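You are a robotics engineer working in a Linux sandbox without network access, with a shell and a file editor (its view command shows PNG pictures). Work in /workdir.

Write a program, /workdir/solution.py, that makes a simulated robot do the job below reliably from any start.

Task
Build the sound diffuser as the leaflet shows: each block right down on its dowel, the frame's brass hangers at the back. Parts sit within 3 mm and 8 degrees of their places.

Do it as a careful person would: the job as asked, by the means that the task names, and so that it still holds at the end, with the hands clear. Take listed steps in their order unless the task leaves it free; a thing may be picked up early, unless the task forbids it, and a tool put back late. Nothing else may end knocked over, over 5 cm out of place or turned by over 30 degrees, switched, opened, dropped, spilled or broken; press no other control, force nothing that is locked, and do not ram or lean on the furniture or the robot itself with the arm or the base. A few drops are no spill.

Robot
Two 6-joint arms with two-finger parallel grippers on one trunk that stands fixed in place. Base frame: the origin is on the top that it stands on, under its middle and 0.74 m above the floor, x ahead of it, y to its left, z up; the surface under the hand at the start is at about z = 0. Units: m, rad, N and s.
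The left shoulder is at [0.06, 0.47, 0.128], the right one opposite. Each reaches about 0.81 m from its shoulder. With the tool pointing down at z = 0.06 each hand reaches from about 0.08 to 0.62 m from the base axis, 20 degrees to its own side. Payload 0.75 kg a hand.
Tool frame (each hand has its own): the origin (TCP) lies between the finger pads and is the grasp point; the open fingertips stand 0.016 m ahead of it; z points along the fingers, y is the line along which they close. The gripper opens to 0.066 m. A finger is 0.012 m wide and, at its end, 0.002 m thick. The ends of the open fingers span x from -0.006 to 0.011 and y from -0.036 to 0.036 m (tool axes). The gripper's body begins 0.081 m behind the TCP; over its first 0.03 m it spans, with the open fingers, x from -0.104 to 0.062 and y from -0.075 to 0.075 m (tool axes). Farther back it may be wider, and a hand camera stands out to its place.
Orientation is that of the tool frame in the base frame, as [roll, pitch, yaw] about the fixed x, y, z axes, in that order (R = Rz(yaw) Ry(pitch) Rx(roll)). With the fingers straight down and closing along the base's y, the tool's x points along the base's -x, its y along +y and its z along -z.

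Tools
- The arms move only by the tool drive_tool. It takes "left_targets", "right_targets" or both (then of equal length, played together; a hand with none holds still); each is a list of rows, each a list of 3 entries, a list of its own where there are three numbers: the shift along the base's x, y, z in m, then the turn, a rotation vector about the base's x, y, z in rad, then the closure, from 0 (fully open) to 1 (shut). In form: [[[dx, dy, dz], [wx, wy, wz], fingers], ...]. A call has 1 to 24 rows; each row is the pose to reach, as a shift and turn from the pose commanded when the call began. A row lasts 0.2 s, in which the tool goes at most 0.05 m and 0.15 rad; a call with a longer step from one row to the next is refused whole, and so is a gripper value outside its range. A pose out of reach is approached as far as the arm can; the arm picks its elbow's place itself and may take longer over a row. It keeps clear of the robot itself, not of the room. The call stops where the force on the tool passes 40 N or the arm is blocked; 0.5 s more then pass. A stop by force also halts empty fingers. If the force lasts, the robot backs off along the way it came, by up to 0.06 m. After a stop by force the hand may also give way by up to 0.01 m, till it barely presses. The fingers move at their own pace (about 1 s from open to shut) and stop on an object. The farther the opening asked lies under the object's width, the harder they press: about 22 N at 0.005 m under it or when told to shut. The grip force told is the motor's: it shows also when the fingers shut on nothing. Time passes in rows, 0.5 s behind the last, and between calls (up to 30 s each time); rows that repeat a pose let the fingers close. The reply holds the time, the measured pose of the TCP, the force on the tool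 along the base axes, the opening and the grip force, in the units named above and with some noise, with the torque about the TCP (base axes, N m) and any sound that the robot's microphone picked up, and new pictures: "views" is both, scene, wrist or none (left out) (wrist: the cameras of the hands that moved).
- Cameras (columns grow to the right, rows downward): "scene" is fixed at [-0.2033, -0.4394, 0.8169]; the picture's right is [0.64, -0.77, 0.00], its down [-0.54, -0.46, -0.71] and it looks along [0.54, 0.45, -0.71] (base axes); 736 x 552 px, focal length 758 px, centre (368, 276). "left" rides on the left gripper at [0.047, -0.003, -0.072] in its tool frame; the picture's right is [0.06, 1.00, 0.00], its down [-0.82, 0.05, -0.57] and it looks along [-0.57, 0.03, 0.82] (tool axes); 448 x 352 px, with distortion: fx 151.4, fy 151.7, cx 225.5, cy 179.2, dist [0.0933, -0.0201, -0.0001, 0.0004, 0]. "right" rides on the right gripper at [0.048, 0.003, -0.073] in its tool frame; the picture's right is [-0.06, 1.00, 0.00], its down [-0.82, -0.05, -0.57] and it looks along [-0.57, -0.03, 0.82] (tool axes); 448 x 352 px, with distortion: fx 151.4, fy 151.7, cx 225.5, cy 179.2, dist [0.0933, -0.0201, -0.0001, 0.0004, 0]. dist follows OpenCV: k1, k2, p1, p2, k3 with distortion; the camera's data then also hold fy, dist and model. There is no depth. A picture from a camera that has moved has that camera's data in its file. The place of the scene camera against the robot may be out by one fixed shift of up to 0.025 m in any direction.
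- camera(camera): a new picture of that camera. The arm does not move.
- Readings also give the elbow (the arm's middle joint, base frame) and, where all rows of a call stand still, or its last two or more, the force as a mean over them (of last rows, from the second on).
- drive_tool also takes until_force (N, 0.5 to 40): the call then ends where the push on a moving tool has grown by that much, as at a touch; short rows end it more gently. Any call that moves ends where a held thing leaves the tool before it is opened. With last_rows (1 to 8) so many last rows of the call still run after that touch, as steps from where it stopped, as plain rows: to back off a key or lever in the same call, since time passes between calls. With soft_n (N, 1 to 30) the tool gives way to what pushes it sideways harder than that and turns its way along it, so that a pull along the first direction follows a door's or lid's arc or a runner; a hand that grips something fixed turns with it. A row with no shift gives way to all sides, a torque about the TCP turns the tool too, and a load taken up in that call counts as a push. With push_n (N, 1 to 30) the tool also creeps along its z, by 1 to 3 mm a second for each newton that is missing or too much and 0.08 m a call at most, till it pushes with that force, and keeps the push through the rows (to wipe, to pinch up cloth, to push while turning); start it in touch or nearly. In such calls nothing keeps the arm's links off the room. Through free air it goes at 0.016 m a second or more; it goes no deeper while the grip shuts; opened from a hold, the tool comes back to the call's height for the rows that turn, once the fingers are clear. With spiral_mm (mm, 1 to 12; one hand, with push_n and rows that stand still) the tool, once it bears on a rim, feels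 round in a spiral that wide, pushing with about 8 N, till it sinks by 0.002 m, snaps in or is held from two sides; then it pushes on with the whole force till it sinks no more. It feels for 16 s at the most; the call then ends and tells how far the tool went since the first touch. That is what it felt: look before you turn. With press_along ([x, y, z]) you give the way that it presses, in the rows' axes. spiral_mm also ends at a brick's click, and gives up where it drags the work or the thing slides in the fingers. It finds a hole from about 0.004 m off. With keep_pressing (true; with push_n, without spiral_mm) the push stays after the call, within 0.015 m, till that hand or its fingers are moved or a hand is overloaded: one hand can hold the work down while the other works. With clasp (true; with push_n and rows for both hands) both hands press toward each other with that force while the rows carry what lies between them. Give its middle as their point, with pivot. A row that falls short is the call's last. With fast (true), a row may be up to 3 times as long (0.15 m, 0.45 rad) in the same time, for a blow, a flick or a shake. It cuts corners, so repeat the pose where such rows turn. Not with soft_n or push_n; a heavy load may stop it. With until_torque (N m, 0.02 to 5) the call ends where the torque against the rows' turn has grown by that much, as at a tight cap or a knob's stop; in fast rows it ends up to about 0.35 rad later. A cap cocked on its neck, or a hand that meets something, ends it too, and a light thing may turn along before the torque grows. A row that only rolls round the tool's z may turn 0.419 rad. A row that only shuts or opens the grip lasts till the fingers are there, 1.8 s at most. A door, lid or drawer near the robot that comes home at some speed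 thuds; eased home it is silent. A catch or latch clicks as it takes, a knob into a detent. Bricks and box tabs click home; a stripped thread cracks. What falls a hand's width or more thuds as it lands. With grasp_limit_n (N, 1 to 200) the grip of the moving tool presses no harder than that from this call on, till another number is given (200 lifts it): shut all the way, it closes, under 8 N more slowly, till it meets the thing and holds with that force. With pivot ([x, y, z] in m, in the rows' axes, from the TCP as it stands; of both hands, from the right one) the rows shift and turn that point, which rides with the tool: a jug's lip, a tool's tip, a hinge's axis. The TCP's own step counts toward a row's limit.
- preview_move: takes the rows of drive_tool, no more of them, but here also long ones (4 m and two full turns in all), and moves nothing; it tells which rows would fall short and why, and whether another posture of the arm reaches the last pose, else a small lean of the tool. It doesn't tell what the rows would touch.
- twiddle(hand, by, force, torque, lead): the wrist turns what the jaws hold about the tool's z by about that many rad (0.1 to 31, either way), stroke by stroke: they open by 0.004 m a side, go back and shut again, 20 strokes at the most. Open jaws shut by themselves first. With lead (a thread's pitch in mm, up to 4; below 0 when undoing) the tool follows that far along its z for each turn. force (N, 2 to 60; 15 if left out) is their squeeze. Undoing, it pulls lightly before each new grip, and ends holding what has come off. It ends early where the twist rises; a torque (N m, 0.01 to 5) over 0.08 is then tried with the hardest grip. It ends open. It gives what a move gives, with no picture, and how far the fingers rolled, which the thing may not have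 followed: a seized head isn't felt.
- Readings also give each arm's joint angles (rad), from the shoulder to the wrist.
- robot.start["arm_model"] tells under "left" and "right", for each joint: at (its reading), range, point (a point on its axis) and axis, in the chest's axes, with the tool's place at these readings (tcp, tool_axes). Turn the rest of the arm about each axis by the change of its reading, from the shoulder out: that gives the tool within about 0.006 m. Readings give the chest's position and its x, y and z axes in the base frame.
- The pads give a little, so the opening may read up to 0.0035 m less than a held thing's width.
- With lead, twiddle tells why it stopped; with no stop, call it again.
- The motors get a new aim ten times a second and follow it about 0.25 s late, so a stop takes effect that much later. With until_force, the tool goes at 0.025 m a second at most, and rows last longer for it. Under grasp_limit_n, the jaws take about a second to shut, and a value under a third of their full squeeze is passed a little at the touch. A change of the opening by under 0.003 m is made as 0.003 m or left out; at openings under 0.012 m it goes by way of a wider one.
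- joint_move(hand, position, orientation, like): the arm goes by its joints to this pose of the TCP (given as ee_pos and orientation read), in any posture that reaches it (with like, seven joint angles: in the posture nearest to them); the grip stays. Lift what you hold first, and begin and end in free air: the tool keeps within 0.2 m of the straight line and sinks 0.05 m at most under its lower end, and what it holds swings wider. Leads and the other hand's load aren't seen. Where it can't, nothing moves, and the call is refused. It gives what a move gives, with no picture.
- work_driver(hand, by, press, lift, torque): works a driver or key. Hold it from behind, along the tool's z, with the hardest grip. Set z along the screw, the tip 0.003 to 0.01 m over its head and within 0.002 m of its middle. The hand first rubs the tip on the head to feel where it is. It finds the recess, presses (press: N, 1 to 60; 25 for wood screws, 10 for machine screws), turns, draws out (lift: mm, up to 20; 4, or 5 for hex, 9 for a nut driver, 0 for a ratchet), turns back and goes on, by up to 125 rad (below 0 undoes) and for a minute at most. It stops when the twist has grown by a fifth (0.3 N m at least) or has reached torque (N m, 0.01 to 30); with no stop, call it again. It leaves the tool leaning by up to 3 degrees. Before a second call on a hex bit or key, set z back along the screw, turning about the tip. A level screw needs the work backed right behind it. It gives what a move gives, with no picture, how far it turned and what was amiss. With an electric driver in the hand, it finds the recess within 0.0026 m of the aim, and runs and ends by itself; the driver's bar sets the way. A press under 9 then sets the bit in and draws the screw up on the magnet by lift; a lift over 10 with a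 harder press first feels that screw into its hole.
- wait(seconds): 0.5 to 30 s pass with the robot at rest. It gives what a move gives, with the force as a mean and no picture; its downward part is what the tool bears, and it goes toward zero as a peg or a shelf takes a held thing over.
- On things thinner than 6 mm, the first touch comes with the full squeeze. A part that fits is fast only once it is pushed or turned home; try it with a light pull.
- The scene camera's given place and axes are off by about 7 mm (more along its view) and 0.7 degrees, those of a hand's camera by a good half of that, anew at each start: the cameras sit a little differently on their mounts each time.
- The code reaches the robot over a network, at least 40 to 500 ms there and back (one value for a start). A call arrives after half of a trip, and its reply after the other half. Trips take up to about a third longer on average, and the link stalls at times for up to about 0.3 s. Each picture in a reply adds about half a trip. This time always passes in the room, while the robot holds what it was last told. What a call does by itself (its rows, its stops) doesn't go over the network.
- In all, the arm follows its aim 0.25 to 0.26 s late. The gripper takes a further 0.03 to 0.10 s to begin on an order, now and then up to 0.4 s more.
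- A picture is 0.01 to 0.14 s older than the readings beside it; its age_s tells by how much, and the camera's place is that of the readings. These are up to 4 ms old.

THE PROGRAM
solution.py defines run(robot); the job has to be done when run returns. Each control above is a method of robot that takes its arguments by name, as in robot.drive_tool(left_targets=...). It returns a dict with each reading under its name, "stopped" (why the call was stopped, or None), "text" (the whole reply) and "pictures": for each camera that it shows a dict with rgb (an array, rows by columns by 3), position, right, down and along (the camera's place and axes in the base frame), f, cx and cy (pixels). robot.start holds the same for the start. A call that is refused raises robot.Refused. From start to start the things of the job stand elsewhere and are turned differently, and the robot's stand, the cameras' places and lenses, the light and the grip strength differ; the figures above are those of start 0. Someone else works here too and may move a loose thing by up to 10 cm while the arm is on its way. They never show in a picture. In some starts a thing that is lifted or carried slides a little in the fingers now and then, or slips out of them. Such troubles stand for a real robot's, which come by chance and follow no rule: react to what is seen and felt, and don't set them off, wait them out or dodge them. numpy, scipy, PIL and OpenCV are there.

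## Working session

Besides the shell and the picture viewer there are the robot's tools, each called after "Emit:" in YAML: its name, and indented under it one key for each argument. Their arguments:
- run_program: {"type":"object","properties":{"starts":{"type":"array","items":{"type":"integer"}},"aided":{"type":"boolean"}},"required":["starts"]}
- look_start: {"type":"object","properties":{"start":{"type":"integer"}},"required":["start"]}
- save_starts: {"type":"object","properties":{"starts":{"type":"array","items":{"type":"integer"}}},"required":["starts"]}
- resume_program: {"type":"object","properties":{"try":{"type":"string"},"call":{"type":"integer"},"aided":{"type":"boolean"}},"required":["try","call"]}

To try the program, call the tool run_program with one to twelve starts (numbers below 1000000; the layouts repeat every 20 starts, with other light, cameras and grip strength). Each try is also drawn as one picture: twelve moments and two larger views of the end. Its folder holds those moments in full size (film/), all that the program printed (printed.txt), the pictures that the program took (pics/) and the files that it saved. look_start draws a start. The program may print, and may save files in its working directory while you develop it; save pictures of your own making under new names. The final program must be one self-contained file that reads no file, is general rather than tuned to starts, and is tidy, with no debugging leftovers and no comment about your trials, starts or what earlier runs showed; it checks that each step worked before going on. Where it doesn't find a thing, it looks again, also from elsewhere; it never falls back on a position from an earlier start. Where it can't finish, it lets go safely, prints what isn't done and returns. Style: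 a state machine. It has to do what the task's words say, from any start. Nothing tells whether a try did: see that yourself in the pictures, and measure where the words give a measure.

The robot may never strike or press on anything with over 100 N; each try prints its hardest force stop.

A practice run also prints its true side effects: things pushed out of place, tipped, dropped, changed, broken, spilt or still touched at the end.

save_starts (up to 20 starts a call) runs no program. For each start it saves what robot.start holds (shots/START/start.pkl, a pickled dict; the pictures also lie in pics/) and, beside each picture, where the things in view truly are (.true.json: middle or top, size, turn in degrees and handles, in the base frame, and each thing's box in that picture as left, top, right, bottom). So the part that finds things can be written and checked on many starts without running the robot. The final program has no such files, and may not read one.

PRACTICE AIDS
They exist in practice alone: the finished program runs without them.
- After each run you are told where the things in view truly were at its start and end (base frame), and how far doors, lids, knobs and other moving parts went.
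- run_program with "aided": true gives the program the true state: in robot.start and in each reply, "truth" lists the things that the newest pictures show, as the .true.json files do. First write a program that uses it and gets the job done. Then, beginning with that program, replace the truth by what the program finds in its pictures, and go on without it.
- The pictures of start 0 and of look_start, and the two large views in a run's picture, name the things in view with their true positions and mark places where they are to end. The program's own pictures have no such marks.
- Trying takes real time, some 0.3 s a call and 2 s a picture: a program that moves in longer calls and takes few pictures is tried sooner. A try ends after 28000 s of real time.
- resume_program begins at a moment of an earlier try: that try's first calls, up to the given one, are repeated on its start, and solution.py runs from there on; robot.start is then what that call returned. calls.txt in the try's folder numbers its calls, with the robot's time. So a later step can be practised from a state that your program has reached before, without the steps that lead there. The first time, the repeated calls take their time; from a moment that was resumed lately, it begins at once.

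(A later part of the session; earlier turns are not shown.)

```bash
cd /workdir && cat src/80_job.py
```

```text
# ---------------------------------------------------------------- the job

SLID = spread((0.001, 0.0003, 0.001), (0.3 * DEG, 1.2 * DEG, 0.5 * DEG))    # how a block may shift in the fingers
PUSHED = spread((0.001, 0.001, 0), (0, 0, 0.4 * DEG))                       # and the frame when it is touched
ASTRAY = spread((0.004, 0.004, 0), (0, 0, 4 * DEG)), spread(0.003, 6 * DEG)  # and a loose block: flat, or tipped
FEELERS = np.array([(0, 0), (0, 0), (1, 0), (-1, 0), (0, 1), (0, -1)]) * 0.001
BLOCKED = 5.5                   # the push in N at which a block stands on something
FIRM = 20.0                     # and that at which it is pushed no harder
PATIENCE = 20                   # setbacks and detours with no block seated, after which the job is given up
DOWEL_SPAN = PITCH + 2 * DOWEL_RADIUS


class Job(Body):
    """The state machine. Each state is a method that gives the next one."""

    def __init__(self, robot):
        super().__init__(robot)
        self.frame = self.model.frame
        self.block = self.held = None   # the block to be taken, with its planned pose in tool axes,
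        self.cell = self.spot = None    # and where that goes: to a cell, or else to a pose on the table
        self.quarter = 0                # the quarter turn in which the block is taken or put
        self.last_seen = np.array([0.3, 0.0, 0.0])
        self.fruitless = 0              # setbacks and detours since a block was last seated
        self.fumbles = 0                # setbacks with the block that is in the hand
        self.inspected = False

    def run(self):
        state = self.survey
        while state and self.fruitless < PATIENCE + 6:
            try:
                state = state()
            except (Setback, self.robot.Refused, ValueError) as trouble:
                print("Setback:", trouble)
                self.fruitless += 1
                self.fumbles += 1
                if state in (self.grasp, self.shove) and self.block in self.model.loose:
                    self.arm.mark_dead_end()
                state = self.recover
        self.report()

    # ---- looking round

    def survey(self):
        """Finds the frame with each arm's camera, and with it the arm's errors; then the leaflet and the blocks."""
        for arm in self.arms:
            self.use(arm)
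            self.locate_frame()
            x, y = self.frame.place[:2]
            if arm is self.arms[0]:
                self.read_hangers()
                self.lookout(x - 0.02, y + 0.02, 0.2, 0, 25 * DEG)
                find_leaflet(self.model, self.picture)
            self.lookout(x, y + 0.05 * arm.side, 0.2, -arm.side * 70 * DEG, 15 * DEG)
            for ahead, aside in ((-0.03, 0.27), (0.03, 0.23), (0.07, 0.31)):
                self.scan(x + ahead, y + aside * arm.side)
            self.keep_over_table()
        self.ground.stands = [block.place for block in self.model.loose]
        return self.search

    def locate_frame(self):
        """Looks for the frame from one place after another, at last in every direction."""
        known = self.frame.local is not None
        x, y = self.frame.place[:2] if known else (0.28, 0.07)
        yaw = yaw_of(self.frame.pose) if known else -np.pi / 2
        for widest in (24, 88):
            for ahead, aside in ((0.01, 0.02), (-0.06, 0), (0.07, 0), (0, 0.08), (0, -0.08), (-0.11, 0.03)):
                self.travel(self.view(x + ahead, y + aside * self.arm.side, 0.25), look=True)
                if find_frame(self.model, self.arm, self.picture, yaw + np.arange(-widest, widest + 1, 4) * DEG):
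                    self.watch()
                    return
        raise Setback("the frame is not to be seen")

    def read_hangers(self):
        """Looks on which side the bare frame's hangers are."""
        x, y = self.frame.place[:2]
        votes = np.zeros(2)
        for ahead in (0.03, -0.03, 0.09):
            self.lookout(x + ahead, y, 0.22)
            votes += hanger_votes(self.frame, self.picture)
            if abs(votes[1] - votes[0]) > 0.05:
                break
        if votes[1] > votes[0]:
            self.frame.local = self.frame.local @ upright(0, 0, 0, np.pi)

    def forget_missing(self):
        """Forgets the loose blocks near the hand that the last picture should show and doesn't. Gives them."""
        missing = [block for block in self.model.loose if block.match is not None and block.match < 0.42
                   and length((block.place - self.arm.camera[:3, 3])[:2]) < 0.2]
        for block in missing:
            self.model.lose(block)
        return missing

    def scan(self, x, y):
        """Looks down near a place. Forgets the loose blocks that are gone, and finds those that stand there.
        Doubtful ones get a second look, and so do those of bare wood: a patch of the table may pass for one."""
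        self.lookout(x, y, 0.24)
        self.forget_missing()
        picture = self.picture
        found = find_standing(self.model, self.arm, picture, picture.camera[:3, 3] + (0.05, 0, 0), 0.17)
        if found:
            self.watch()
        for block in [block for block in found if block.colour == WOOD or (block.match or 0) < 0.85]:
            self.lookout(*block.place[:2], 0.18)
            if (block.match or 0) < SURE:
                self.model.lose(block)
        return picture

    def search(self):
        """Looks for lost blocks, first where the last one was seen and then all over the table."""
        border = self.frame.place[1] - 0.06
        places = sorted(itertools.product((0.14, 0.28, 0.4), np.arange(-0.37, 0.5, 0.14)), key=lambda place: (
            length(place - self.last_seen[:2]) + 0.15 * ((place[1] < border) != (self.last_seen[1] < border))))
        first = self.last_seen[:2] - sunflower(self.fruitless)[:2] * 0.02
        for x, y in [first] + places:
            if not self.model.lost:
                break
            self.use(self.arms[int(y < border)])
            lost, picture = self.model.lost, self.scan(x, y)
            for block in [block for block in lost if block not in self.model.lost]:
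                self.examine(block, block.middle)
            for kind in {block.kind for block in self.model.lost}:
                for place in suspects(self.model, picture, kind):
                    for block in [block for block in self.model.lost if block.kind == kind][:1]:
                        self.examine(block, place)
        return self.choose

    def examine(self, block, place):
        """Looks closely how a block lies at a place. Then checks it from the side, and finds the end with the hole."""
        if not self.gaze(place, UP, (0.17, 0.21, 0.25)):
            return
        if (block.match or 0) < SURE:
            self.model.lose(block)
        if not find_fallen(self.model, self.arm, self.picture, block, place):
            return
        for end in sorted((block.pose, block.flipped(block.pose)), key=lambda end: end[2, 2]):
            if end[2, 2] < 0.3 and self.gaze(end[:3, 3], -end[:3, 2], (0.13, 0.16, 0.2), (20, 35, 50)):
                if (block.match or 0) < 0.72:
                    self.model.lose(block)
                    return
                if self.read_hole(block) is not None:
                    return

    def read_hole(self, block):
        """Swaps a block's ends if the last picture shows that its hole is in the other one. Gives whether it
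        had to, or None if the picture shows neither end."""
        for is_top, end in enumerate((block.pose, block.flipped(block.pose))):
            hole = shows_hole(self.model, self.picture, end)
            if hole is not None:
                swap = hole == is_top
                if swap:
                    self.model.put(block, None, block.flipped(block.pose), spread(0.001, 1 * DEG))
                return swap
        return None

    # ---- turning the frame

    def turn_frame(self):
        """Lifts the bare frame by its two middle dowels and turns it till the hangers are at the back."""
        frame, model = self.frame, self.model
        self.use(self.nearest_arms(frame)[0])
        arm, room = self.arm, Room(model, frame)
        outline = np.vstack([rectangle(FRAME_OUTER, z, 0.01)[0] for z in (0, RIM_Z)])
        for way in frame_ways(frame):
            held = inverse(way[0]) @ frame.pose
            if arm.traces(way) and room.clearance(np.vstack([carry(held, outline), PALM]), way[1:]) > 0.006:
                break
        else:
            raise Setback("the frame has no room to turn")
        arm.closure = 0.0
        for height in (0.06, 0.02):
            self.travel(raised(frame.pose @ inverse(held), height), look=True)
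            if not self.sees(frame, 4 * PUSHED):
                raise Setback("the frame is not where it was")
        self.move(frame.pose @ inverse(held), speed=0.01)
        self.set_opening(0.0)
        if abs(arm.opening - DOWEL_SPAN) > 0.005:
            raise Setback("the fingers have missed the dowels")
        model.put(frame, arm, held, np.zeros(6))
        for tool in way[1:]:
            self.move(tool, free=False)
        return self.lower_frame

    def lower_frame(self):
        """Puts the frame down where it hangs, and looks how it lies."""
        arm, frame = self.arm, self.frame
        held, flat = frame.local, upright(*frame.place[:2], 0, yaw_of(frame.pose))
        self.model.put(frame, None, flat, spread((0.01, 0.01, 2e-4), (1e-4, 1e-4, 0.05)))
        if abs(arm.opening - DOWEL_SPAN) < 0.005:
            self.move(flat @ inverse(held), speed=0.006, free=False)
        self.set_opening(FULL_OPENING)
        self.move(raised(arm.pose, 0.06), free=False)
        self.locate_frame()
        self.read_hangers()
        self.fruitless += 1
        return self.choose

    # ---- choosing the next move

    def cell_pose(self, cell):
        return self.frame.pose @ pose(None, cell_place(cell))

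    def open_cells(self, kind):
        return [cell for cell in CELLS if cell not in self.frame.seated and LEAFLET[cell[0]][cell[1]] == kind]

    def hangers_at_back(self):
        return abs(wrapped(yaw_of(self.frame.pose) + np.pi / 2)) < 25 * DEG

    def in_frame(self, block):
        """Whether a part of a loose block lies over the inside of the frame."""
        points = block_points(block, inverse(self.frame.pose) @ block.pose)
        return (abs(points[:, :2]) < FRAME_INNER).all(1).any()

    def choose(self):
        """Picks the next move: a block of the leaflet's present step to a cell, or else a detour."""
        kinds = [kind for kind in range(4) if self.open_cells(kind)]
        if self.fruitless >= PATIENCE:
            return self.finish
        if not kinds:
            return self.inspect
        if not self.frame.seated and not self.hangers_at_back():
            return self.turn_frame
        due = [block for block in self.model.loose if block.kind == kinds[0]]
        strays = [block for block in self.model.loose if self.in_frame(block)]
        blocks = strays or due
        if not blocks:
            raise Setback("no %s block is to be seen" % NAMES[kinds[0]])
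        if len(strays) < 2 and self.plan_seating([block for block in blocks if block in due]):
            return self.approach
        self.fruitless += 1
        if (any(self.plan_detour(block, fitting_grips(block)) for block in blocks)
                or any(self.plan_clearing(block) for block in blocks)
                or any(self.plan_detour(block, edge_grips(block)) for block in blocks)):
            return self.approach
        if any(self.plan_shove(block, self.helpful_slides(block)) for block in blocks):
            return self.shove
        self.forget_dead_ends()
        nudges = [sunflower(self.fruitless + count) * 0.02 for count in range(8)]
        if any(self.plan_shove(block, nudges) for block in blocks):
            return self.shove
        for block in blocks:
            self.last_seen = block.place
            self.model.lose(block)
        raise Setback("no arm gets at the %s block" % NAMES[blocks[0].kind])

    def forget_dead_ends(self):
        """Lets the arms try everything again."""
        for arm in self.arms:
            arm.dead_ends.clear()

    def adopt(self, arm, block, grips, cell, spot):
        """Takes up a plan with the first of the grips, if there is any."""
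        if grips:
            self.use(arm)
            self.block, self.held, self.cell, self.spot = block, grips[0][1], cell, spot
        return bool(grips)

    def plan_seating(self, blocks):
        """Plans to take one of the blocks straight to a cell. Each arm begins on its own side."""
        def rank(option):
            arm, block, cell = option
            return ((block.place[1] - self.frame.place[1]) * arm.side < 0, arm is not self.arm,
                    -self.cell_pose(cell)[1, 3] * arm.side, block.place[0])

        options = [(arm, block, cell) for arm in self.arms for block in blocks for cell in self.open_cells(block.kind)]
        return any(self.adopt(arm, block, transfers(arm, Room(self.model, block), block, block.pose,
                                                    self.cell_pose(cell), top_grips(block)), cell, None)
                   for arm, block, cell in sorted(options, key=rank))

    def plan_detour(self, block, grips, hindered=None):
        """Plans to put a block where an arm can take it a stage further: from its head to its side, from there
        to its foot, and from there to a cell. A block that hinders another only has to get away from that."""
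        room = Room(self.model, block)
        spots = [spot for arms in (self.arms, self.arms[:1], self.arms[1:]) for spot in self.ground.spots(room, arms)
                 if not hindered or length(spot[:3, 3] - hindered.middle) > 0.14]
        taking = [(arm, usable(arm, room, block, block.pose, grips, WIDE)) for arm in self.nearest_arms(block)]
        if not any(grips for _, grips in taking):
            return False
        goals = [self.cell_pose(cell) for cell in self.open_cells(block.kind)]
        for places, next_grips in zip(resting_places(block, spots), (top_grips, turning_grips, turning_grips)):
            onward = [(arm, delivering(arm, room, block, goals, next_grips(block))) for arm in self.arms]
            goals = []
            for spot in places:
                if hindered or any(usable(arm, room, block, spot, grips, WIDE) for arm, grips in onward):
                    goals.append(spot)
                    if any(self.adopt(arm, block, usable(arm, room, block, spot, grips, LOOSE), None, spot)
                           for arm, grips in taking):
                        return True
        return False

    def plan_clearing(self, block):
        """Plans to take away a neighbour that keeps the hands from a block."""
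        others = sorted(self.model.loose, key=lambda other: length(other.middle - block.middle))[1:5]
        grips, tried = fitting_grips(block), []
        for gone in itertools.chain(*(itertools.combinations(others, count) for count in range(5))):
            room = Room(self.model, block, *gone)
            if any(usable(arm, room, block, block.pose, grips, WIDE) for arm in self.arms):
                fresh = [other for other in gone if other not in tried]
                if not gone or any(self.plan_detour(other, fitting_grips(other), block) for other in fresh):
                    return bool(gone)
                tried += gone
        return False

    def helpful_slides(self, block):
        """The shifts that a block is free to make. Those after which the hands have ample room come first."""
        room, grips = Room(self.model, block), turning_grips(block)[::5]
        shifts = slides(room, self.ground, block)
        for shift in shifts:
            if any(usable(arm, room, block, shifted(block.pose, shift), grips, FULL_OPENING) for arm in self.arms):
                yield shift
        yield from shifts

    def plan_shove(self, block, shifts):
        """Plans to push a block that the hands can't take, by the first of the shifts that they can give it."""
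        room = Room(self.model, block)
        for shift in shifts:
            for arm in self.nearest_arms(block):
                tool = pushing_pose(arm, room, block, shift)
                if tool is not None:
                    return self.adopt(arm, block, [(0, inverse(tool) @ block.pose)], None, shifted(block.pose, shift))
        return False

    def shove(self):
        """Pushes the block with the shut fingers. Where it has got to is then found out afresh."""
        block, shift = self.block, self.spot[:3, 3] - self.block.place
        self.set_opening(0.0)
        for stage in range(3):
            way = push_way(block.pose @ inverse(self.held), shift)
            (self.move if stage else self.travel)(way[stage], look=True)
            self.watch()
        self.last_seen = block.middle + shift
        self.model.lose(block)
        self.move(way[-2], speed=0.008, free=False)
        self.move(way[-3], speed=0.01, free=False)
        return self.recover

    # ---- taking a block

    def grip_pose(self, height=0.0):
        return backed(quarter_turns(self.block.pose)[self.quarter] @ inverse(self.held), height)

    def approach(self):
        """Goes above the block and checks that it and its neighbours are still there."""
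        arm, block, room = self.arm, self.block, Room(self.model, self.block)
        self.last_seen = block.place
        self.quarter = access(arm, room, block, block.pose, self.held, WIDE)[0]
        if self.quarter is None:
            raise Setback("the hand has no room at the block")
        spare = room.clearance(hand_points(WIDE), [self.grip_pose()]) - (WIDE / 2 - HALF)
        arm.closure = 1 - (WIDE + np.clip(spare, 0, 0.012)) / FULL_OPENING
        self.travel(self.grip_pose(0.055), look=True)
        self.check_target(0.008)
        if self.read_hole(block):
            raise Setback("the block is the wrong way round")
        if self.forget_missing():
            raise Setback("another block is not where it was")
        return self.grasp

    def check_target(self, tolerance):
        """Makes sure that the last picture shows the block to be taken about where it seemed to be. After many
        setbacks a poorer likeness has to do."""
        block, before = self.block, self.block.pose
        self.watch()
        share = self.match(block, *ASTRAY, enough=0.74)
        if share < SURE - 0.006 * self.fruitless or apart(block.pose, before, 0.06) > tolerance:
            self.model.lose(block)
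            raise Setback("the block is not where it seemed to be")

    def grasp(self):
        """Goes down by sight, shuts the fingers and lifts the block."""
        arm, block, model = self.arm, self.block, self.model
        for height in (0.032, 0.0):
            self.move(self.grip_pose(height), look=True)
            self.check_target(0.005)
        if apart(self.grip_pose(), arm.pose, 0.06) > 0.002:
            self.move(self.grip_pose())
        if apart(self.grip_pose(), arm.pose, 0.06) > 0.005:
            raise Setback("the fingers do not get to the block")
        self.set_opening(0.0)
        if abs(arm.opening - 2 * HALF) > 0.004:
            raise Setback("the fingers have missed the block")
        held = inverse(arm.pose) @ quarter_turns(block.pose)[self.quarter]
        held[1, 3] = 0
        model.put(block, arm, held, spread(0.002, 2 * DEG))
        self.fumbles = 0
        rise = Room(model).headroom(block_points(block, held), arm.pose, HOVER)
        self.move(raised(arm.pose, max(rise, 0.03)), look=True)
        self.check_block()
        return self.bring

    # ---- putting it down

    def goal(self):
        return quarter_turns(self.spot if self.cell is None else self.cell_pose(self.cell))[self.quarter]

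    def put_pose(self, height, offset=(0, 0)):
        return shifted(self.goal(), self.frame.pose[:3, :2] @ offset + UP * height) @ inverse(self.block.local)

    def misfit(self, offset=(0, 0)):
        """How the held block lies against its goal."""
        return gap(self.block.pose, shifted(self.goal(), self.frame.pose[:3, :2] @ offset))

    def check_block(self):
        """Takes in the last picture, and makes sure of how the block sits in the fingers."""
        self.model.loosen(self.block, SLID)
        self.watch()
        if self.match(self.block, 4 * SLID, 10 * SLID, enough=0.88) < FAIR:
            raise Setback("the block is not in the fingers as it was")

    def check_both(self):
        """Likewise, and makes sure of the frame if the block is on its way into it."""
        self.model.loosen(self.frame, PUSHED)
        self.check_block()
        if self.cell and self.match(self.frame, 4 * PUSHED) < FAIR:
            raise Setback("the frame is not where it was")

    def bring(self):
        """Carries the block till it hovers over its goal."""
        arm, block, room = self.arm, self.block, Room(self.model)
        self.quarter = 0
        self.quarter = access(arm, room, block, self.goal(), block.local, LOOSE)[0]
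        if self.quarter is None:
            return self.stow
        rise = room.headroom(block_points(block, block.local), self.put_pose(0), HOVER)
        self.travel(self.put_pose(max(rise, HOVER)), look=True)
        self.check_both()
        return self.insert if self.cell else self.set_down

    def line_up(self, height, offset):
        """Brings the block's foot to a height, and by sight to an offset from the dowel."""
        for attempt in range(6):
            self.move(self.put_pose(height, offset), speed=0.01, look=attempt == 0)
            if attempt == 0:
                self.check_both()
            misfit = self.misfit(offset)
            if length(misfit[:2]) < 0.0012 + 0.0003 * attempt and length(misfit[3:]) < (1 + 0.3 * attempt) * DEG:
                return
        raise Setback("the block does not come into line")

    def push_past(self, height, offset):
        """Lowers the block gently. Gives whether its foot gets under the height."""
        for beyond in (0.003, 0.006, 0.009):
            self.move(self.put_pose(height - beyond, offset), speed=0.005, free=False)
            if self.misfit()[2] < height:
                return True
            if self.arm.force[2] > BLOCKED:
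                break
        self.move(raised(self.arm.pose, 0.007), speed=0.005, free=False)
        return False

    def insert(self):
        """Takes the block down past its neighbours' tops and onto the dowel, a short push at a time."""
        for height, offset in passes(self.frame, self.cell):
            for feeler in FEELERS:
                self.line_up(height + 0.005, offset + feeler)
                if self.push_past(height - 0.0035, offset + feeler):
                    break
            else:
                raise Setback("the block does not go down")
        return self.press

    def press(self):
        """Pushes the block down to the frame's floor. If that fails once more, a finger may be holding it up,
        so it is left to slide down by itself."""
        for depth in (0.004, 0.007, 0.01):
            self.move(self.put_pose(-depth), speed=0.006, free=False, look=True)
            self.check_both()
            if self.misfit()[2] < 0.0016:
                return self.release
            if self.arm.force[2] > FIRM:
                break
        if self.fumbles:
            return self.release
        raise Setback("the block sticks on its dowel")

    def set_down(self):
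        self.line_up(0.008, np.zeros(2))
        self.move(self.put_pose(-0.003), speed=0.005, free=False)
        return self.release

    def release(self):
        """Lets go, withdraws and checks how the block stands."""
        arm, block, model, goal = self.arm, self.block, self.model, self.goal()
        self.last_seen = goal[:3, 3]
        self.set_opening(LOOSE)
        if self.cell:
            model.seat(block, self.cell, goal)
            model.loosen(self.frame, PUSHED)
        else:
            model.put(block, None, goal, spread(0.001, 1 * DEG))
        self.move(raised(arm.pose, 0.045), look=True)
        seen, misfit = self.sees(block, spread(0.002, 3 * DEG)), self.misfit()
        home = length(misfit[:3]) < 0.003 and misfit[2] < 0.002 and length(misfit[3:]) < 5 * DEG
        if not seen or self.cell and not home:
            model.lose(block)
            raise Setback("the block is not where it was put")
        if self.cell:
            self.fruitless = 0
            self.forget_dead_ends()
        return self.choose

    # ---- trouble, and the end

    def recover(self):
        """Gets the hand clear and finds out how things stand."""
        arm, model = self.arm, self.model
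        if self.frame.parent is arm:
            return self.lower_frame
        if self.load and abs(arm.opening - 2 * HALF) > 0.008:
            self.last_seen = self.load.middle
            model.lose(self.load)
        if self.load and self.fumbles > 4:
            return self.let_go
        if not self.load and arm.opening > 0.004:
            self.set_opening(np.clip(arm.opening + 0.004, LOOSE, FULL_OPENING))
        for rise in np.arange(0.17 - arm.pose[2, 3], 0.005, -0.02):
            if arm.line(raised(arm.pose, rise), arm.joints) is not None:
                self.move(raised(arm.pose, rise), free=False)
                break
        if not self.load:
            arm.closure = min(arm.closure, 1 - LOOSE / FULL_OPENING)
        if self.load and (self.fumbles > 2 or self.fruitless >= PATIENCE):
            return self.stow
        if self.fruitless >= PATIENCE:
            return self.finish
        if not all(each.registered for each in self.arms):
            return self.survey
        self.locate_frame()
        return self.bring if self.load else self.search

    def stow(self):
        """Finds a place on the table for a held block that doesn't get to its goal."""
        block, room = self.block, Room(self.model)
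        self.cell = None
        self.fruitless += 1
        for self.spot in itertools.chain(*resting_places(block, self.ground.spots(room, [self.arm]))):
            if usable(self.arm, room, block, self.spot, [(0, block.local)], LOOSE):
                return self.bring
        return self.let_go

    def let_go(self):
        """The last resort with a held block: lowers it over a free spot till it touches, and opens the fingers."""
        arm, block = self.arm, self.block
        for spot in self.ground.spots(Room(self.model), [arm]):
            with contextlib.suppress(Setback):
                self.travel(shifted(arm.pose, (spot[:3, 3] - block.middle) * (1, 1, 0)))
                break
        self.last_seen = block.middle
        self.lower_to_touch(block_points(block, block.pose)[:, 2].min() + 0.005)
        self.model.lose(block)
        self.set_opening(LOOSE)
        return self.recover

    def inspect(self):
        """Looks at the whole diffuser from above."""
        self.lookout(*self.frame.place[:2], 0.24)
        if self.match(self.frame, 4 * PUSHED) < SURE:
            raise Setback("the diffuser does not look as it should")
        self.inspected = True
        return self.finish

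    def finish(self):
        for arm in self.arms:
            self.park(arm)

    def report(self):
        """Prints what is not done."""
        if self.frame.local is None or not self.hangers_at_back():
            print("Not done: the frame does not lie with its hangers at the back.")
        for kind, name in enumerate(NAMES):
            if self.open_cells(kind):
                print("Not done: %d of the %s blocks." % (len(self.open_cells(kind)), name))
        print("The diffuser is built." if self.inspected else "The diffuser has not passed the last look.")


def run(robot):
    Job(robot).run()
```

```bash
cd /workdir && cat dev.py && cat src/70_body.py && python3 build.py dev.py cfg0.py
```

```text
# ================================================================ development only
import pickle, time, os, sys, traceback, copy
np.set_printoptions(suppress=True, linewidth=200, precision=2)
LOGF = open('log.txt', 'w')
def note(*a): print(*a, file=LOGF, flush=True)
def mm(g): return '[%s|%s]' % (' '.join('%.1f' % x for x in g[:3] * 1e3), ' '.join('%.1f' % x for x in g[3:] / DEG))
def draw(pic, found, sc=2, text=''):
    im = cv2.resize(np.clip(255 * (pic.rgb[:, :, ::-1] / 255) ** .75, 0, 255).astype(np.uint8), None, fx=sc, fy=sc, interpolation=cv2.INTER_CUBIC)
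    for e in found:
        ok = (e.strengths * (abs(e.offsets) < 1)).max(1) > .25
        for u, o in zip(e.pixels, ok): cv2.circle(im, tuple(int(round((a + .5) * sc - .5)) for a in u), 1, (0, 255, 0) if o else (0, 0, 255), -1)
        u = e.pixels.mean(0) * sc; cv2.putText(im, '%d' % (100 * e.match()), (int(u[0]) - 10, int(u[1])), 0, .45, (255, 255, 255), 1)
    cv2.putText(im, text, (im.shape[1] - 60, im.shape[0] - 8), 0, .6, (0, 255, 255), 1)
    return im
def dump_state(job):
    import io
    def enc(o, memo):
        if isinstance(o, (Thing, Arm, Model, Ground)):
            if id(o) in memo: return memo[id(o)]
            r = memo[id(o)] = {'__cls__': type(o).__name__}
            r.update({k: enc(v, memo) for k, v in vars(o).items() if k not in ('edges', 'dowel')}); return r
        if isinstance(o, list): return [enc(x, memo) for x in o]
        if isinstance(o, dict): return {k: enc(v, memo) for k, v in o.items()}
        return o
    return enc({k: v for k, v in vars(job).items() if k not in ('robot', 'picture', 'limit')}, {})
def load_state(job, data):
    def dec(o, memo):
        if isinstance(o, dict) and '__cls__' in o:
            if id(o) in memo: return memo[id(o)]
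            c = globals()[o['__cls__']]
            r = memo[id(o)] = Block(o['kind']) if c is Block else c() if c in (Frame, Ground) else c.__new__(c)
            vars(r).update({k: dec(v, memo) for k, v in o.items() if k != '__cls__' and (k != 'boxes' or c is Fixture)}); return r
        if isinstance(o, list): return [dec(x, memo) for x in o]
        if isinstance(o, dict): return {k: dec(v, memo) for k, v in o.items()}
        return o
    vars(job).update(dec(data, {}))
class Tap:
    def __init__(s, robot, replay=(), base=0):
        s.robot, s.calls, s.replay, s.base = robot, [], list(replay), base
        s.start = s.replay.pop(0) if s.replay else robot.start
        s.last = s.start; s.Refused = getattr(robot, 'Refused', KeyError)
    def __getattr__(s, name):
        def call(**k):
            r = s.replay.pop(0)[2] if s.replay else getattr(s.robot, name)(**k)
            s.calls.append((name, k, r)); s.last = r
            return r
        return call
class Dev(Job):
    limit = 99
    save = True
    def n(s): return len(s.robot.calls) + s.robot.base
    def take_in(s, reply):
        super().take_in(reply)
        if s.stopped: note('   STOPPED', s.n(), s.stopped)
        t = reply.get('text', '')
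        if 'sound' in t or 'heard' in t: note('   SOUND', s.n(), [l for l in t.split('\n') if 'sound' in l or 'heard' in l])
    def follow(s, paths, *a, **k):
        try: super().follow(paths, *a, **k)
        finally:
            if paths:
                arm, end = s.arm, paths[-1][-1]
                note('   %d t%.0f %s at %s err %s F %s op %.1f%s' % (s.n(), s.robot.last['time_s'], arm.name[0], (arm.pose[:3, 3] * 1e3).round().astype(int), mm(gap(arm.pose, arm.true_chain(end)[0])), arm.force, arm.opening * 1e3, '' if k.get('free', True) else ' C') + (' J %s' % arm.joints if arm.way[0][2] < .55 else ''))
    def watch(s):
        arm = s.arm; cam = arm.camera; b = s.load; before = b.local if b else None; fr = s.frame.pose
        f = super().watch()
        g = gap(arm.camera, cam)
        lab = lambda t: 'g' if t is arm else 'F' if t is s.frame else ('*' if t is s.block else '') + ('SMLX' if t.parent is s.frame else 'smlx')[t.kind]
        note('   %d WATCH cam %s fr %s %s %s' % (s.n(), mm(g), (gap(s.frame.pose, fr)[:2] * 1e3).round(1), '%.0f' % (100 * (s.frame.match or 0)), ' '.join('%s%d' % (lab(e.thing), 100 * e.match()) for e in f)), 'held ' + mm(gap(b.local, before)) if b else '')
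        s.sample(f)
        if s.save: cv2.imwrite('o_%03d.jpg' % s.n(), draw(s.picture, f, 2, str(s.n())), [1, 80])
        return f
    def examine(s, block, place):
        note('   EXAMINE', NAMES[block.kind], (place * 1e3).round()); super().examine(block, place)
        if block.local is not None:
            b, s.block = s.block, block; note('   FOUND', (block.middle * 1e3).round(), 'axis', block.pose[:3, 2]); s.truth(); s.block = b
    def read_hole(s, block):
        r = super().read_hole(block); note('      hole', NAMES[block.kind], [shows_hole(s.model, s.picture, e) for e in (block.pose, block.flipped(block.pose))], r); return r
    def sample(s, found):
        pic = s.picture; eye = pic.camera[:3, 3]; raw = cv2.GaussianBlur(pic.rgb, (0, 0), 1) + 4
        for e in found:
            if isinstance(e.thing, Block) and e.match() > .5:
                pts, nrm, _ = e.thing.marks()[1]; pts = carry(e.thing.pose, pts); nrm = nrm @ e.thing.pose[:3, :3].T
                px, ok = pic.project(pts); ok &= (pic.at(pic.covered, px) == 0) & (cast(s.model.things, eye, pts)[0] > .99) & ((unit(eye - pts) * nrm).sum(1) * .008 * 151 / length(eye - pts) > 2.5)
                r = np.log(pic.at(raw, px[ok]) / s.arm.table)
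                COLS.append(np.c_[np.full(ok.sum(), e.thing.kind), nrm[ok, 2], r[:, 0] - r[:, 1], r[:, 2] - r[:, 1], np.exp(r[:, 1]), pic.at(pic.colours, px[ok], e.thing.kind)])
    def misfit(s, *a):
        g = super().misfit(*a); note('      misfit', mm(g), 'aim', np.round(np.array(a) * 1e3, 1)); return g
    def truth(s):
        T = s.robot.last.get('truth') or []
        fr = [t for t in T if 'frame' in t['name']]
        if not fr or s.block is None or s.block.local is None: return
        off = carry(s.frame.pose, np.array([0, .0129, 0])) - fr[0]['centre']; off[2] = 0
        c = [t for t in T if t['name'] == NAMES[s.block.kind] + ' block']
        if c:
            t = min(c, key=lambda t: length(s.block.middle - off - t['centre']))
            note('   truth', t['centre'], 'yaw', t['yaw'], 'tilt', t['tilt'], 'est-true', ((s.block.middle - off - t['centre']) * 1e3).round(1), 'frame', fr[0]['centre'], fr[0]['yaw'])
def traced(name):
    def state(s):
        note('== %s call %d t %.0f real %.0f cpu %.0f' % (name, s.n(), s.robot.last['time_s'], time.time() - T0, time.process_time()))
        if s.save and name in ('choose', 'recover', 'search', 'bring'): pickle.dump((name, dump_state(s)), open('ck_%03d_%s.pkl' % (s.n(), name), 'wb'))
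        if name == 'choose' and len(s.frame.seated) >= s.limit: return s.finish
        try:
            nxt = getattr(Job, name)(s)
        except Setback as e:
            note('   SETBACK', name, e); raise
        except Exception:
            note(traceback.format_exc()); raise
        if name == 'choose' and nxt.__name__ in ('approach', 'shove'):
            note('   plan', s.arm.name, NAMES[s.block.kind], (s.block.place * 1e3).round(), '->', s.cell or (s.spot[:3, 3] * 1e3).round(), 'lean %.0f' % ((np.pi - tilt_of(s.held)) / DEG), 'tip %.1f' % (1e3 * (s.block.length - carry(inverse(s.held), np.array([.01, 0, .0175]))[2])))
        elif name in ('survey', 'search'):
            note('   lost', len(s.model.lost), 'frame', s.frame.place * 1e3, yaw_of(s.frame.pose) / DEG, 'fixtures', [f.place * 1e3 for f in s.model.fixtures[3:]])
        elif name in ('grasp', 'press', 'release'): s.truth()
        if name == 'press':
            note('   HOME', s.arm.name[0], s.block.kind, s.cell, 'tool-axes', (s.arm.pose[:3, :3].T @ gap(s.block.pose, s.goal())[:3] * 1e3).round(1), mm(gap(s.block.pose, s.goal())))
        if name == 'release' and s.cell:
            g = gap(s.block.pose, s.cell_pose(s.cell)); g[3:] = np.r_[np.cross(UP, s.block.pose[:3, 2])[:2], wrapped(yaw_of(s.block.pose) - yaw_of(s.frame.pose), np.pi / 2)]
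            note('   SEATED', s.cell, mm(g))
        return nxt
    state.__name__ = name
    setattr(Dev, name, state)
for name in 'survey search choose approach grasp bring insert press set_down release recover inspect turn_frame lower_frame stow let_go finish shove'.split():
    if hasattr(Job, name): traced(name)
T0 = time.time(); COLS = []
RESUME = None
LIMIT = 99
JOB = Dev
def resume(tap, path):
    name, data = pickle.load(open(path, 'rb'))
    job = JOB.__new__(JOB); job.fruitless = job.fumbles = 0; job.inspected = False; job.robot = tap; job.picture = None; load_state(job, data)
    for a in job.arms:
        a.wrist_stop = 2.19911
        if hasattr(a, 'dead_ends'): a.dead_ends = [d for d in a.dead_ends if len(d) == 3]
        else: a.dead_ends = []; a.limits = a.limits + (0.1, -0.1); a.limits[3] = (-2.5, 2.5); a.limits[4, 0] = .14
    tap.base = int(os.path.basename(path).split('_')[1])
    def once():
        del job.survey
        return getattr(job, name)
    job.survey = once
    return job
def run(robot):
    tap = Tap(robot); job = resume(tap, RESUME) if RESUME else JOB(tap); job.limit = LIMIT
    try:
        job.run()
    except Exception:
        note(traceback.format_exc()); print(traceback.format_exc()[-600:])
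    finally:
        pickle.dump([tap.start] + tap.calls, open('calls.pkl', 'wb'))
        if COLS: np.save('cols.npy', np.vstack(COLS))
        print('seated', len(job.frame.seated), 'calls', len(tap.calls))


# ---------------------------------------------------------------- driving

class Setback(Exception):
    """A step did not work out."""


class Body:
    """The robot as the job uses it. One arm works at a time; it moves by true poses and keeps the model up to date."""

    def __init__(self, robot):
        self.robot = robot
        self.arms = [Arm(name, robot.start) for name in ("left", "right")]
        self.model = Model(self.arms)
        self.ground = Ground()
        self.picture = None
        self.stopped = None

    @property
    def load(self):
        """The block in the working hand, or None."""
        return next((block for block in self.model.blocks if block.parent is self.arm), None)

    def nearest_arms(self, thing):
        return sorted(self.arms, key=lambda arm: length(arm.shoulder - thing.place))

    def take_in(self, reply):
        arm = self.arm
        self.model.read(reply)
        self.stopped = reply.get("stopped")
        if "out of reach" in reply.get("text", ""):
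            self.stopped = "out of reach"
            arm.mark_dead_end()
        data = reply.get("pictures", {}).get(arm.name)
        if data:
            first = arm.table is None
            if first:
                arm.table = table_colour(data["rgb"])
            self.picture = Picture(data, arm.table)
            if first:
                earlier = Picture(self.robot.start["pictures"][arm.name], arm.table)
                find_fingers(self.model, arm, [self.picture, earlier])
            self.model.aim(arm, self.picture)

    def send(self, commands, look=False):
        """Drives through commanded poses. Gives whether it got to their end without a stop."""
        arm = self.arm
        rows = [arm.command]
        for command in commands:
            step = gap(command, rows[-1])
            parts = int(max(length(step[:3]) / 0.048, length(step[3:]) / 0.145)) + 1
            rows += [nudged(rows[-1], step * (k + 1) / parts) for k in range(parts)]
        for first in range(1, len(rows), 24):
            steps = [gap(row, arm.command) for row in rows[first:first + 24]]
            targets = [[step[:3].tolist(), step[3:].tolist(), arm.closure] for step in steps]
            views = {"views": "wrist"} if look and first + 24 >= len(rows) else {}
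            self.take_in(self.robot.drive_tool(**{arm.name + "_targets": targets}, **views))
            arm.command = nudged(arm.command, steps[-1])
            if self.stopped:
                for each in self.arms:
                    each.halted()
                return False
        return True

    def follow(self, paths, speed=0.04, look=False, free=True):
        """Drives along paths of postures. A free move is one that should touch nothing."""
        arm = self.arm
        arm.way = arm.joints, paths[-1][-1] if paths else arm.joints
        commands = [command for path in paths for command in arm.commands(path, speed)] or [arm.command]
        if not self.send(commands + commands[-1:], look):
            raise Setback("the %s arm was stopped: %s" % (arm.name, self.stopped))
        if self.load and abs(arm.opening - 2 * HALF) > 0.008:
            raise Setback("the block has left the fingers")
        if free and paths:
            if arm.miss() > 0.03:
                self.hold_still()
                raise Setback("the %s arm has not arrived" % arm.name)
            arm.learn_trail()

    def hold_still(self):
        """Has the robot give up its command and hold the arm where it is."""
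        arm = self.arm
        tool = arm.command_for(arm.joints)
        self.take_in(self.robot.joint_move(
            hand=arm.name, position=tool[:3, 3].tolist(), like=np.insert(arm.joints, 2, 0).tolist(),
            orientation=Rotation.from_matrix(tool[:3, :3]).as_euler("xyz").tolist()))
        arm.halted()

    def move(self, goal, speed=0.03, **options):
        """Moves the tool straight to the goal."""
        path = self.arm.line(goal, self.arm.joints)
        if path is None:
            raise Setback("the %s arm does not reach that far" % self.arm.name)
        self.follow([path], speed, **options)

    def travel(self, goal, look=False):
        """Moves the tool to the goal over all obstacles."""
        arm, block = self.arm, self.load
        if arm.joints[2] < STRAIGHT + 0.3 and arm.pose[2, 3] > 0.15:
            self.send(arm.bending())
            if arm.joints[2] < STRAIGHT + 0.1:
                raise Setback("the %s elbow does not bend" % arm.name)
        points = hand_points(max(arm.opening, FULL_OPENING * (1 - arm.closure)))
        if block:
            points = np.vstack([points, block_points(block, block.local)])
        paths = Room(self.model).route(arm, goal, points)
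        if paths is None:
            raise Setback("the %s arm finds no way" % arm.name)
        self.follow(paths, look=look)

    def set_opening(self, opening):
        self.arm.closure = 1 - opening / FULL_OPENING
        self.send([self.arm.command_for(self.arm.joints)] * 2)

    def lower_to_touch(self, depth):
        """Lowers the tool by that much at most, till it meets something."""
        arm = self.arm
        rows = [[[0.0, 0.0, -way], [0.0, 0.0, 0.0], arm.closure] for way in np.linspace(0, depth, 13)[1:].tolist()]
        self.take_in(self.robot.drive_tool(**{arm.name + "_targets": rows}, until_force=8))
        arm.halted()

    def park(self, arm):
        """Takes an arm out of the other one's way, unless it is there."""
        self.arm = arm
        if arm.pose[1, 3] * arm.side < 0.36 or arm.pose[2, 3] < 0.18:
            self.travel(pose(pointing(0, 0), (0.27, 0.42 * arm.side, 0.25)))

    def use(self, arm):
        self.park(self.arms[arm is self.arms[0]])
        self.arm = arm

    def keep_over_table(self):
        """Keeps the working arm from going out past the end of the table, where a wall may be."""
        arm = self.arm
        end = max(self.ground.extent(arm.side), arm.bound + 0.08)
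        arm.bound = end - 0.08
        self.model.fixtures.append(Fixture(upright(0.2, (end + 0.04) * arm.side, 0, 0), box(0.5, 0.05, 0, 0.6)))

    def free_at(self, goal, room):
        """Whether the open hand can be at a pose with reach and room to spare."""
        if self.arm.stretch(goal) > REACH - 0.012 or room.clearance(hand_points(FULL_OPENING), [goal]) < 0.018:
            return False
        return self.arm.posture(goal) is not None and not self.arm.shuns(goal)

    def view(self, x, y, z, yaw=0.0, lean=0.0):
        """A pose above the table, or the nearest one at which the hand is free."""
        room, shifts = Room(self.model), lattice((-0.21, 0.21, 29), (-0.21, 0.21, 29), (0, 0.09, 4))
        for shift in shifts[length(shifts).argsort()]:
            goal = pose(pointing(yaw, lean), shift + (x, y, z))
            if self.free_at(goal, room):
                return goal
        raise Setback("the %s arm gets no view of a place" % self.arm.name)

    def lookout(self, *where):
        """Takes in a picture from above the table."""
        self.travel(self.view(*where), look=True)
        self.watch()
        self.ground.watch(self.picture)

    def gaze(self, target, normal, distances, leans=(0, 20, 35)):
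        """Takes in a picture of a point from as nearly along a normal as may be. Gives whether it could."""
        arm, room, views = self.arm, Room(self.model), []
        for yaw, lean, way in itertools.product(np.arange(-6, 6) * 30 * DEG, leans, distances):
            axes = pointing(yaw, lean * DEG)
            goal = pose(axes, target - axes @ (arm.mount[:3, 3] + UP * way))
            eye = target - axes[:, 2] * way
            hidden = cast(self.model.things, eye, target + lattice(*[(-0.012, 0.012, 2)] * 3))[0] < 1 - 0.03 / way
            views.append((axes[:, 2] @ normal + 3 * way + 0.05 * abs(yaw) + hidden.mean(), goal))
        for _, goal in sorted(views, key=lambda view: view[0])[:60]:
            if self.free_at(goal, room):
                self.travel(goal, look=True)
                self.watch()
                return True
        return False

    def watch(self):
        return self.model.watch(self.arm, self.picture)

    def match(self, thing, *leeways, enough=SURE):
        """The share of a thing's edges that the last picture shows. While that is not enough, the thing is
        looked for within one leeway after another."""
        for leeway in leeways:
            if (thing.match or 0) < enough and find_near(self.model, self.arm, self.picture, thing, leeway):
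                self.watch()
        return thing.match or 0

    def sees(self, thing, *leeways, enough=SURE):
        """Takes in the last picture. Gives whether it shows a thing within the leeways of where it should be."""
        self.watch()
        return self.match(thing, *leeways, enough=enough) >= SURE
```

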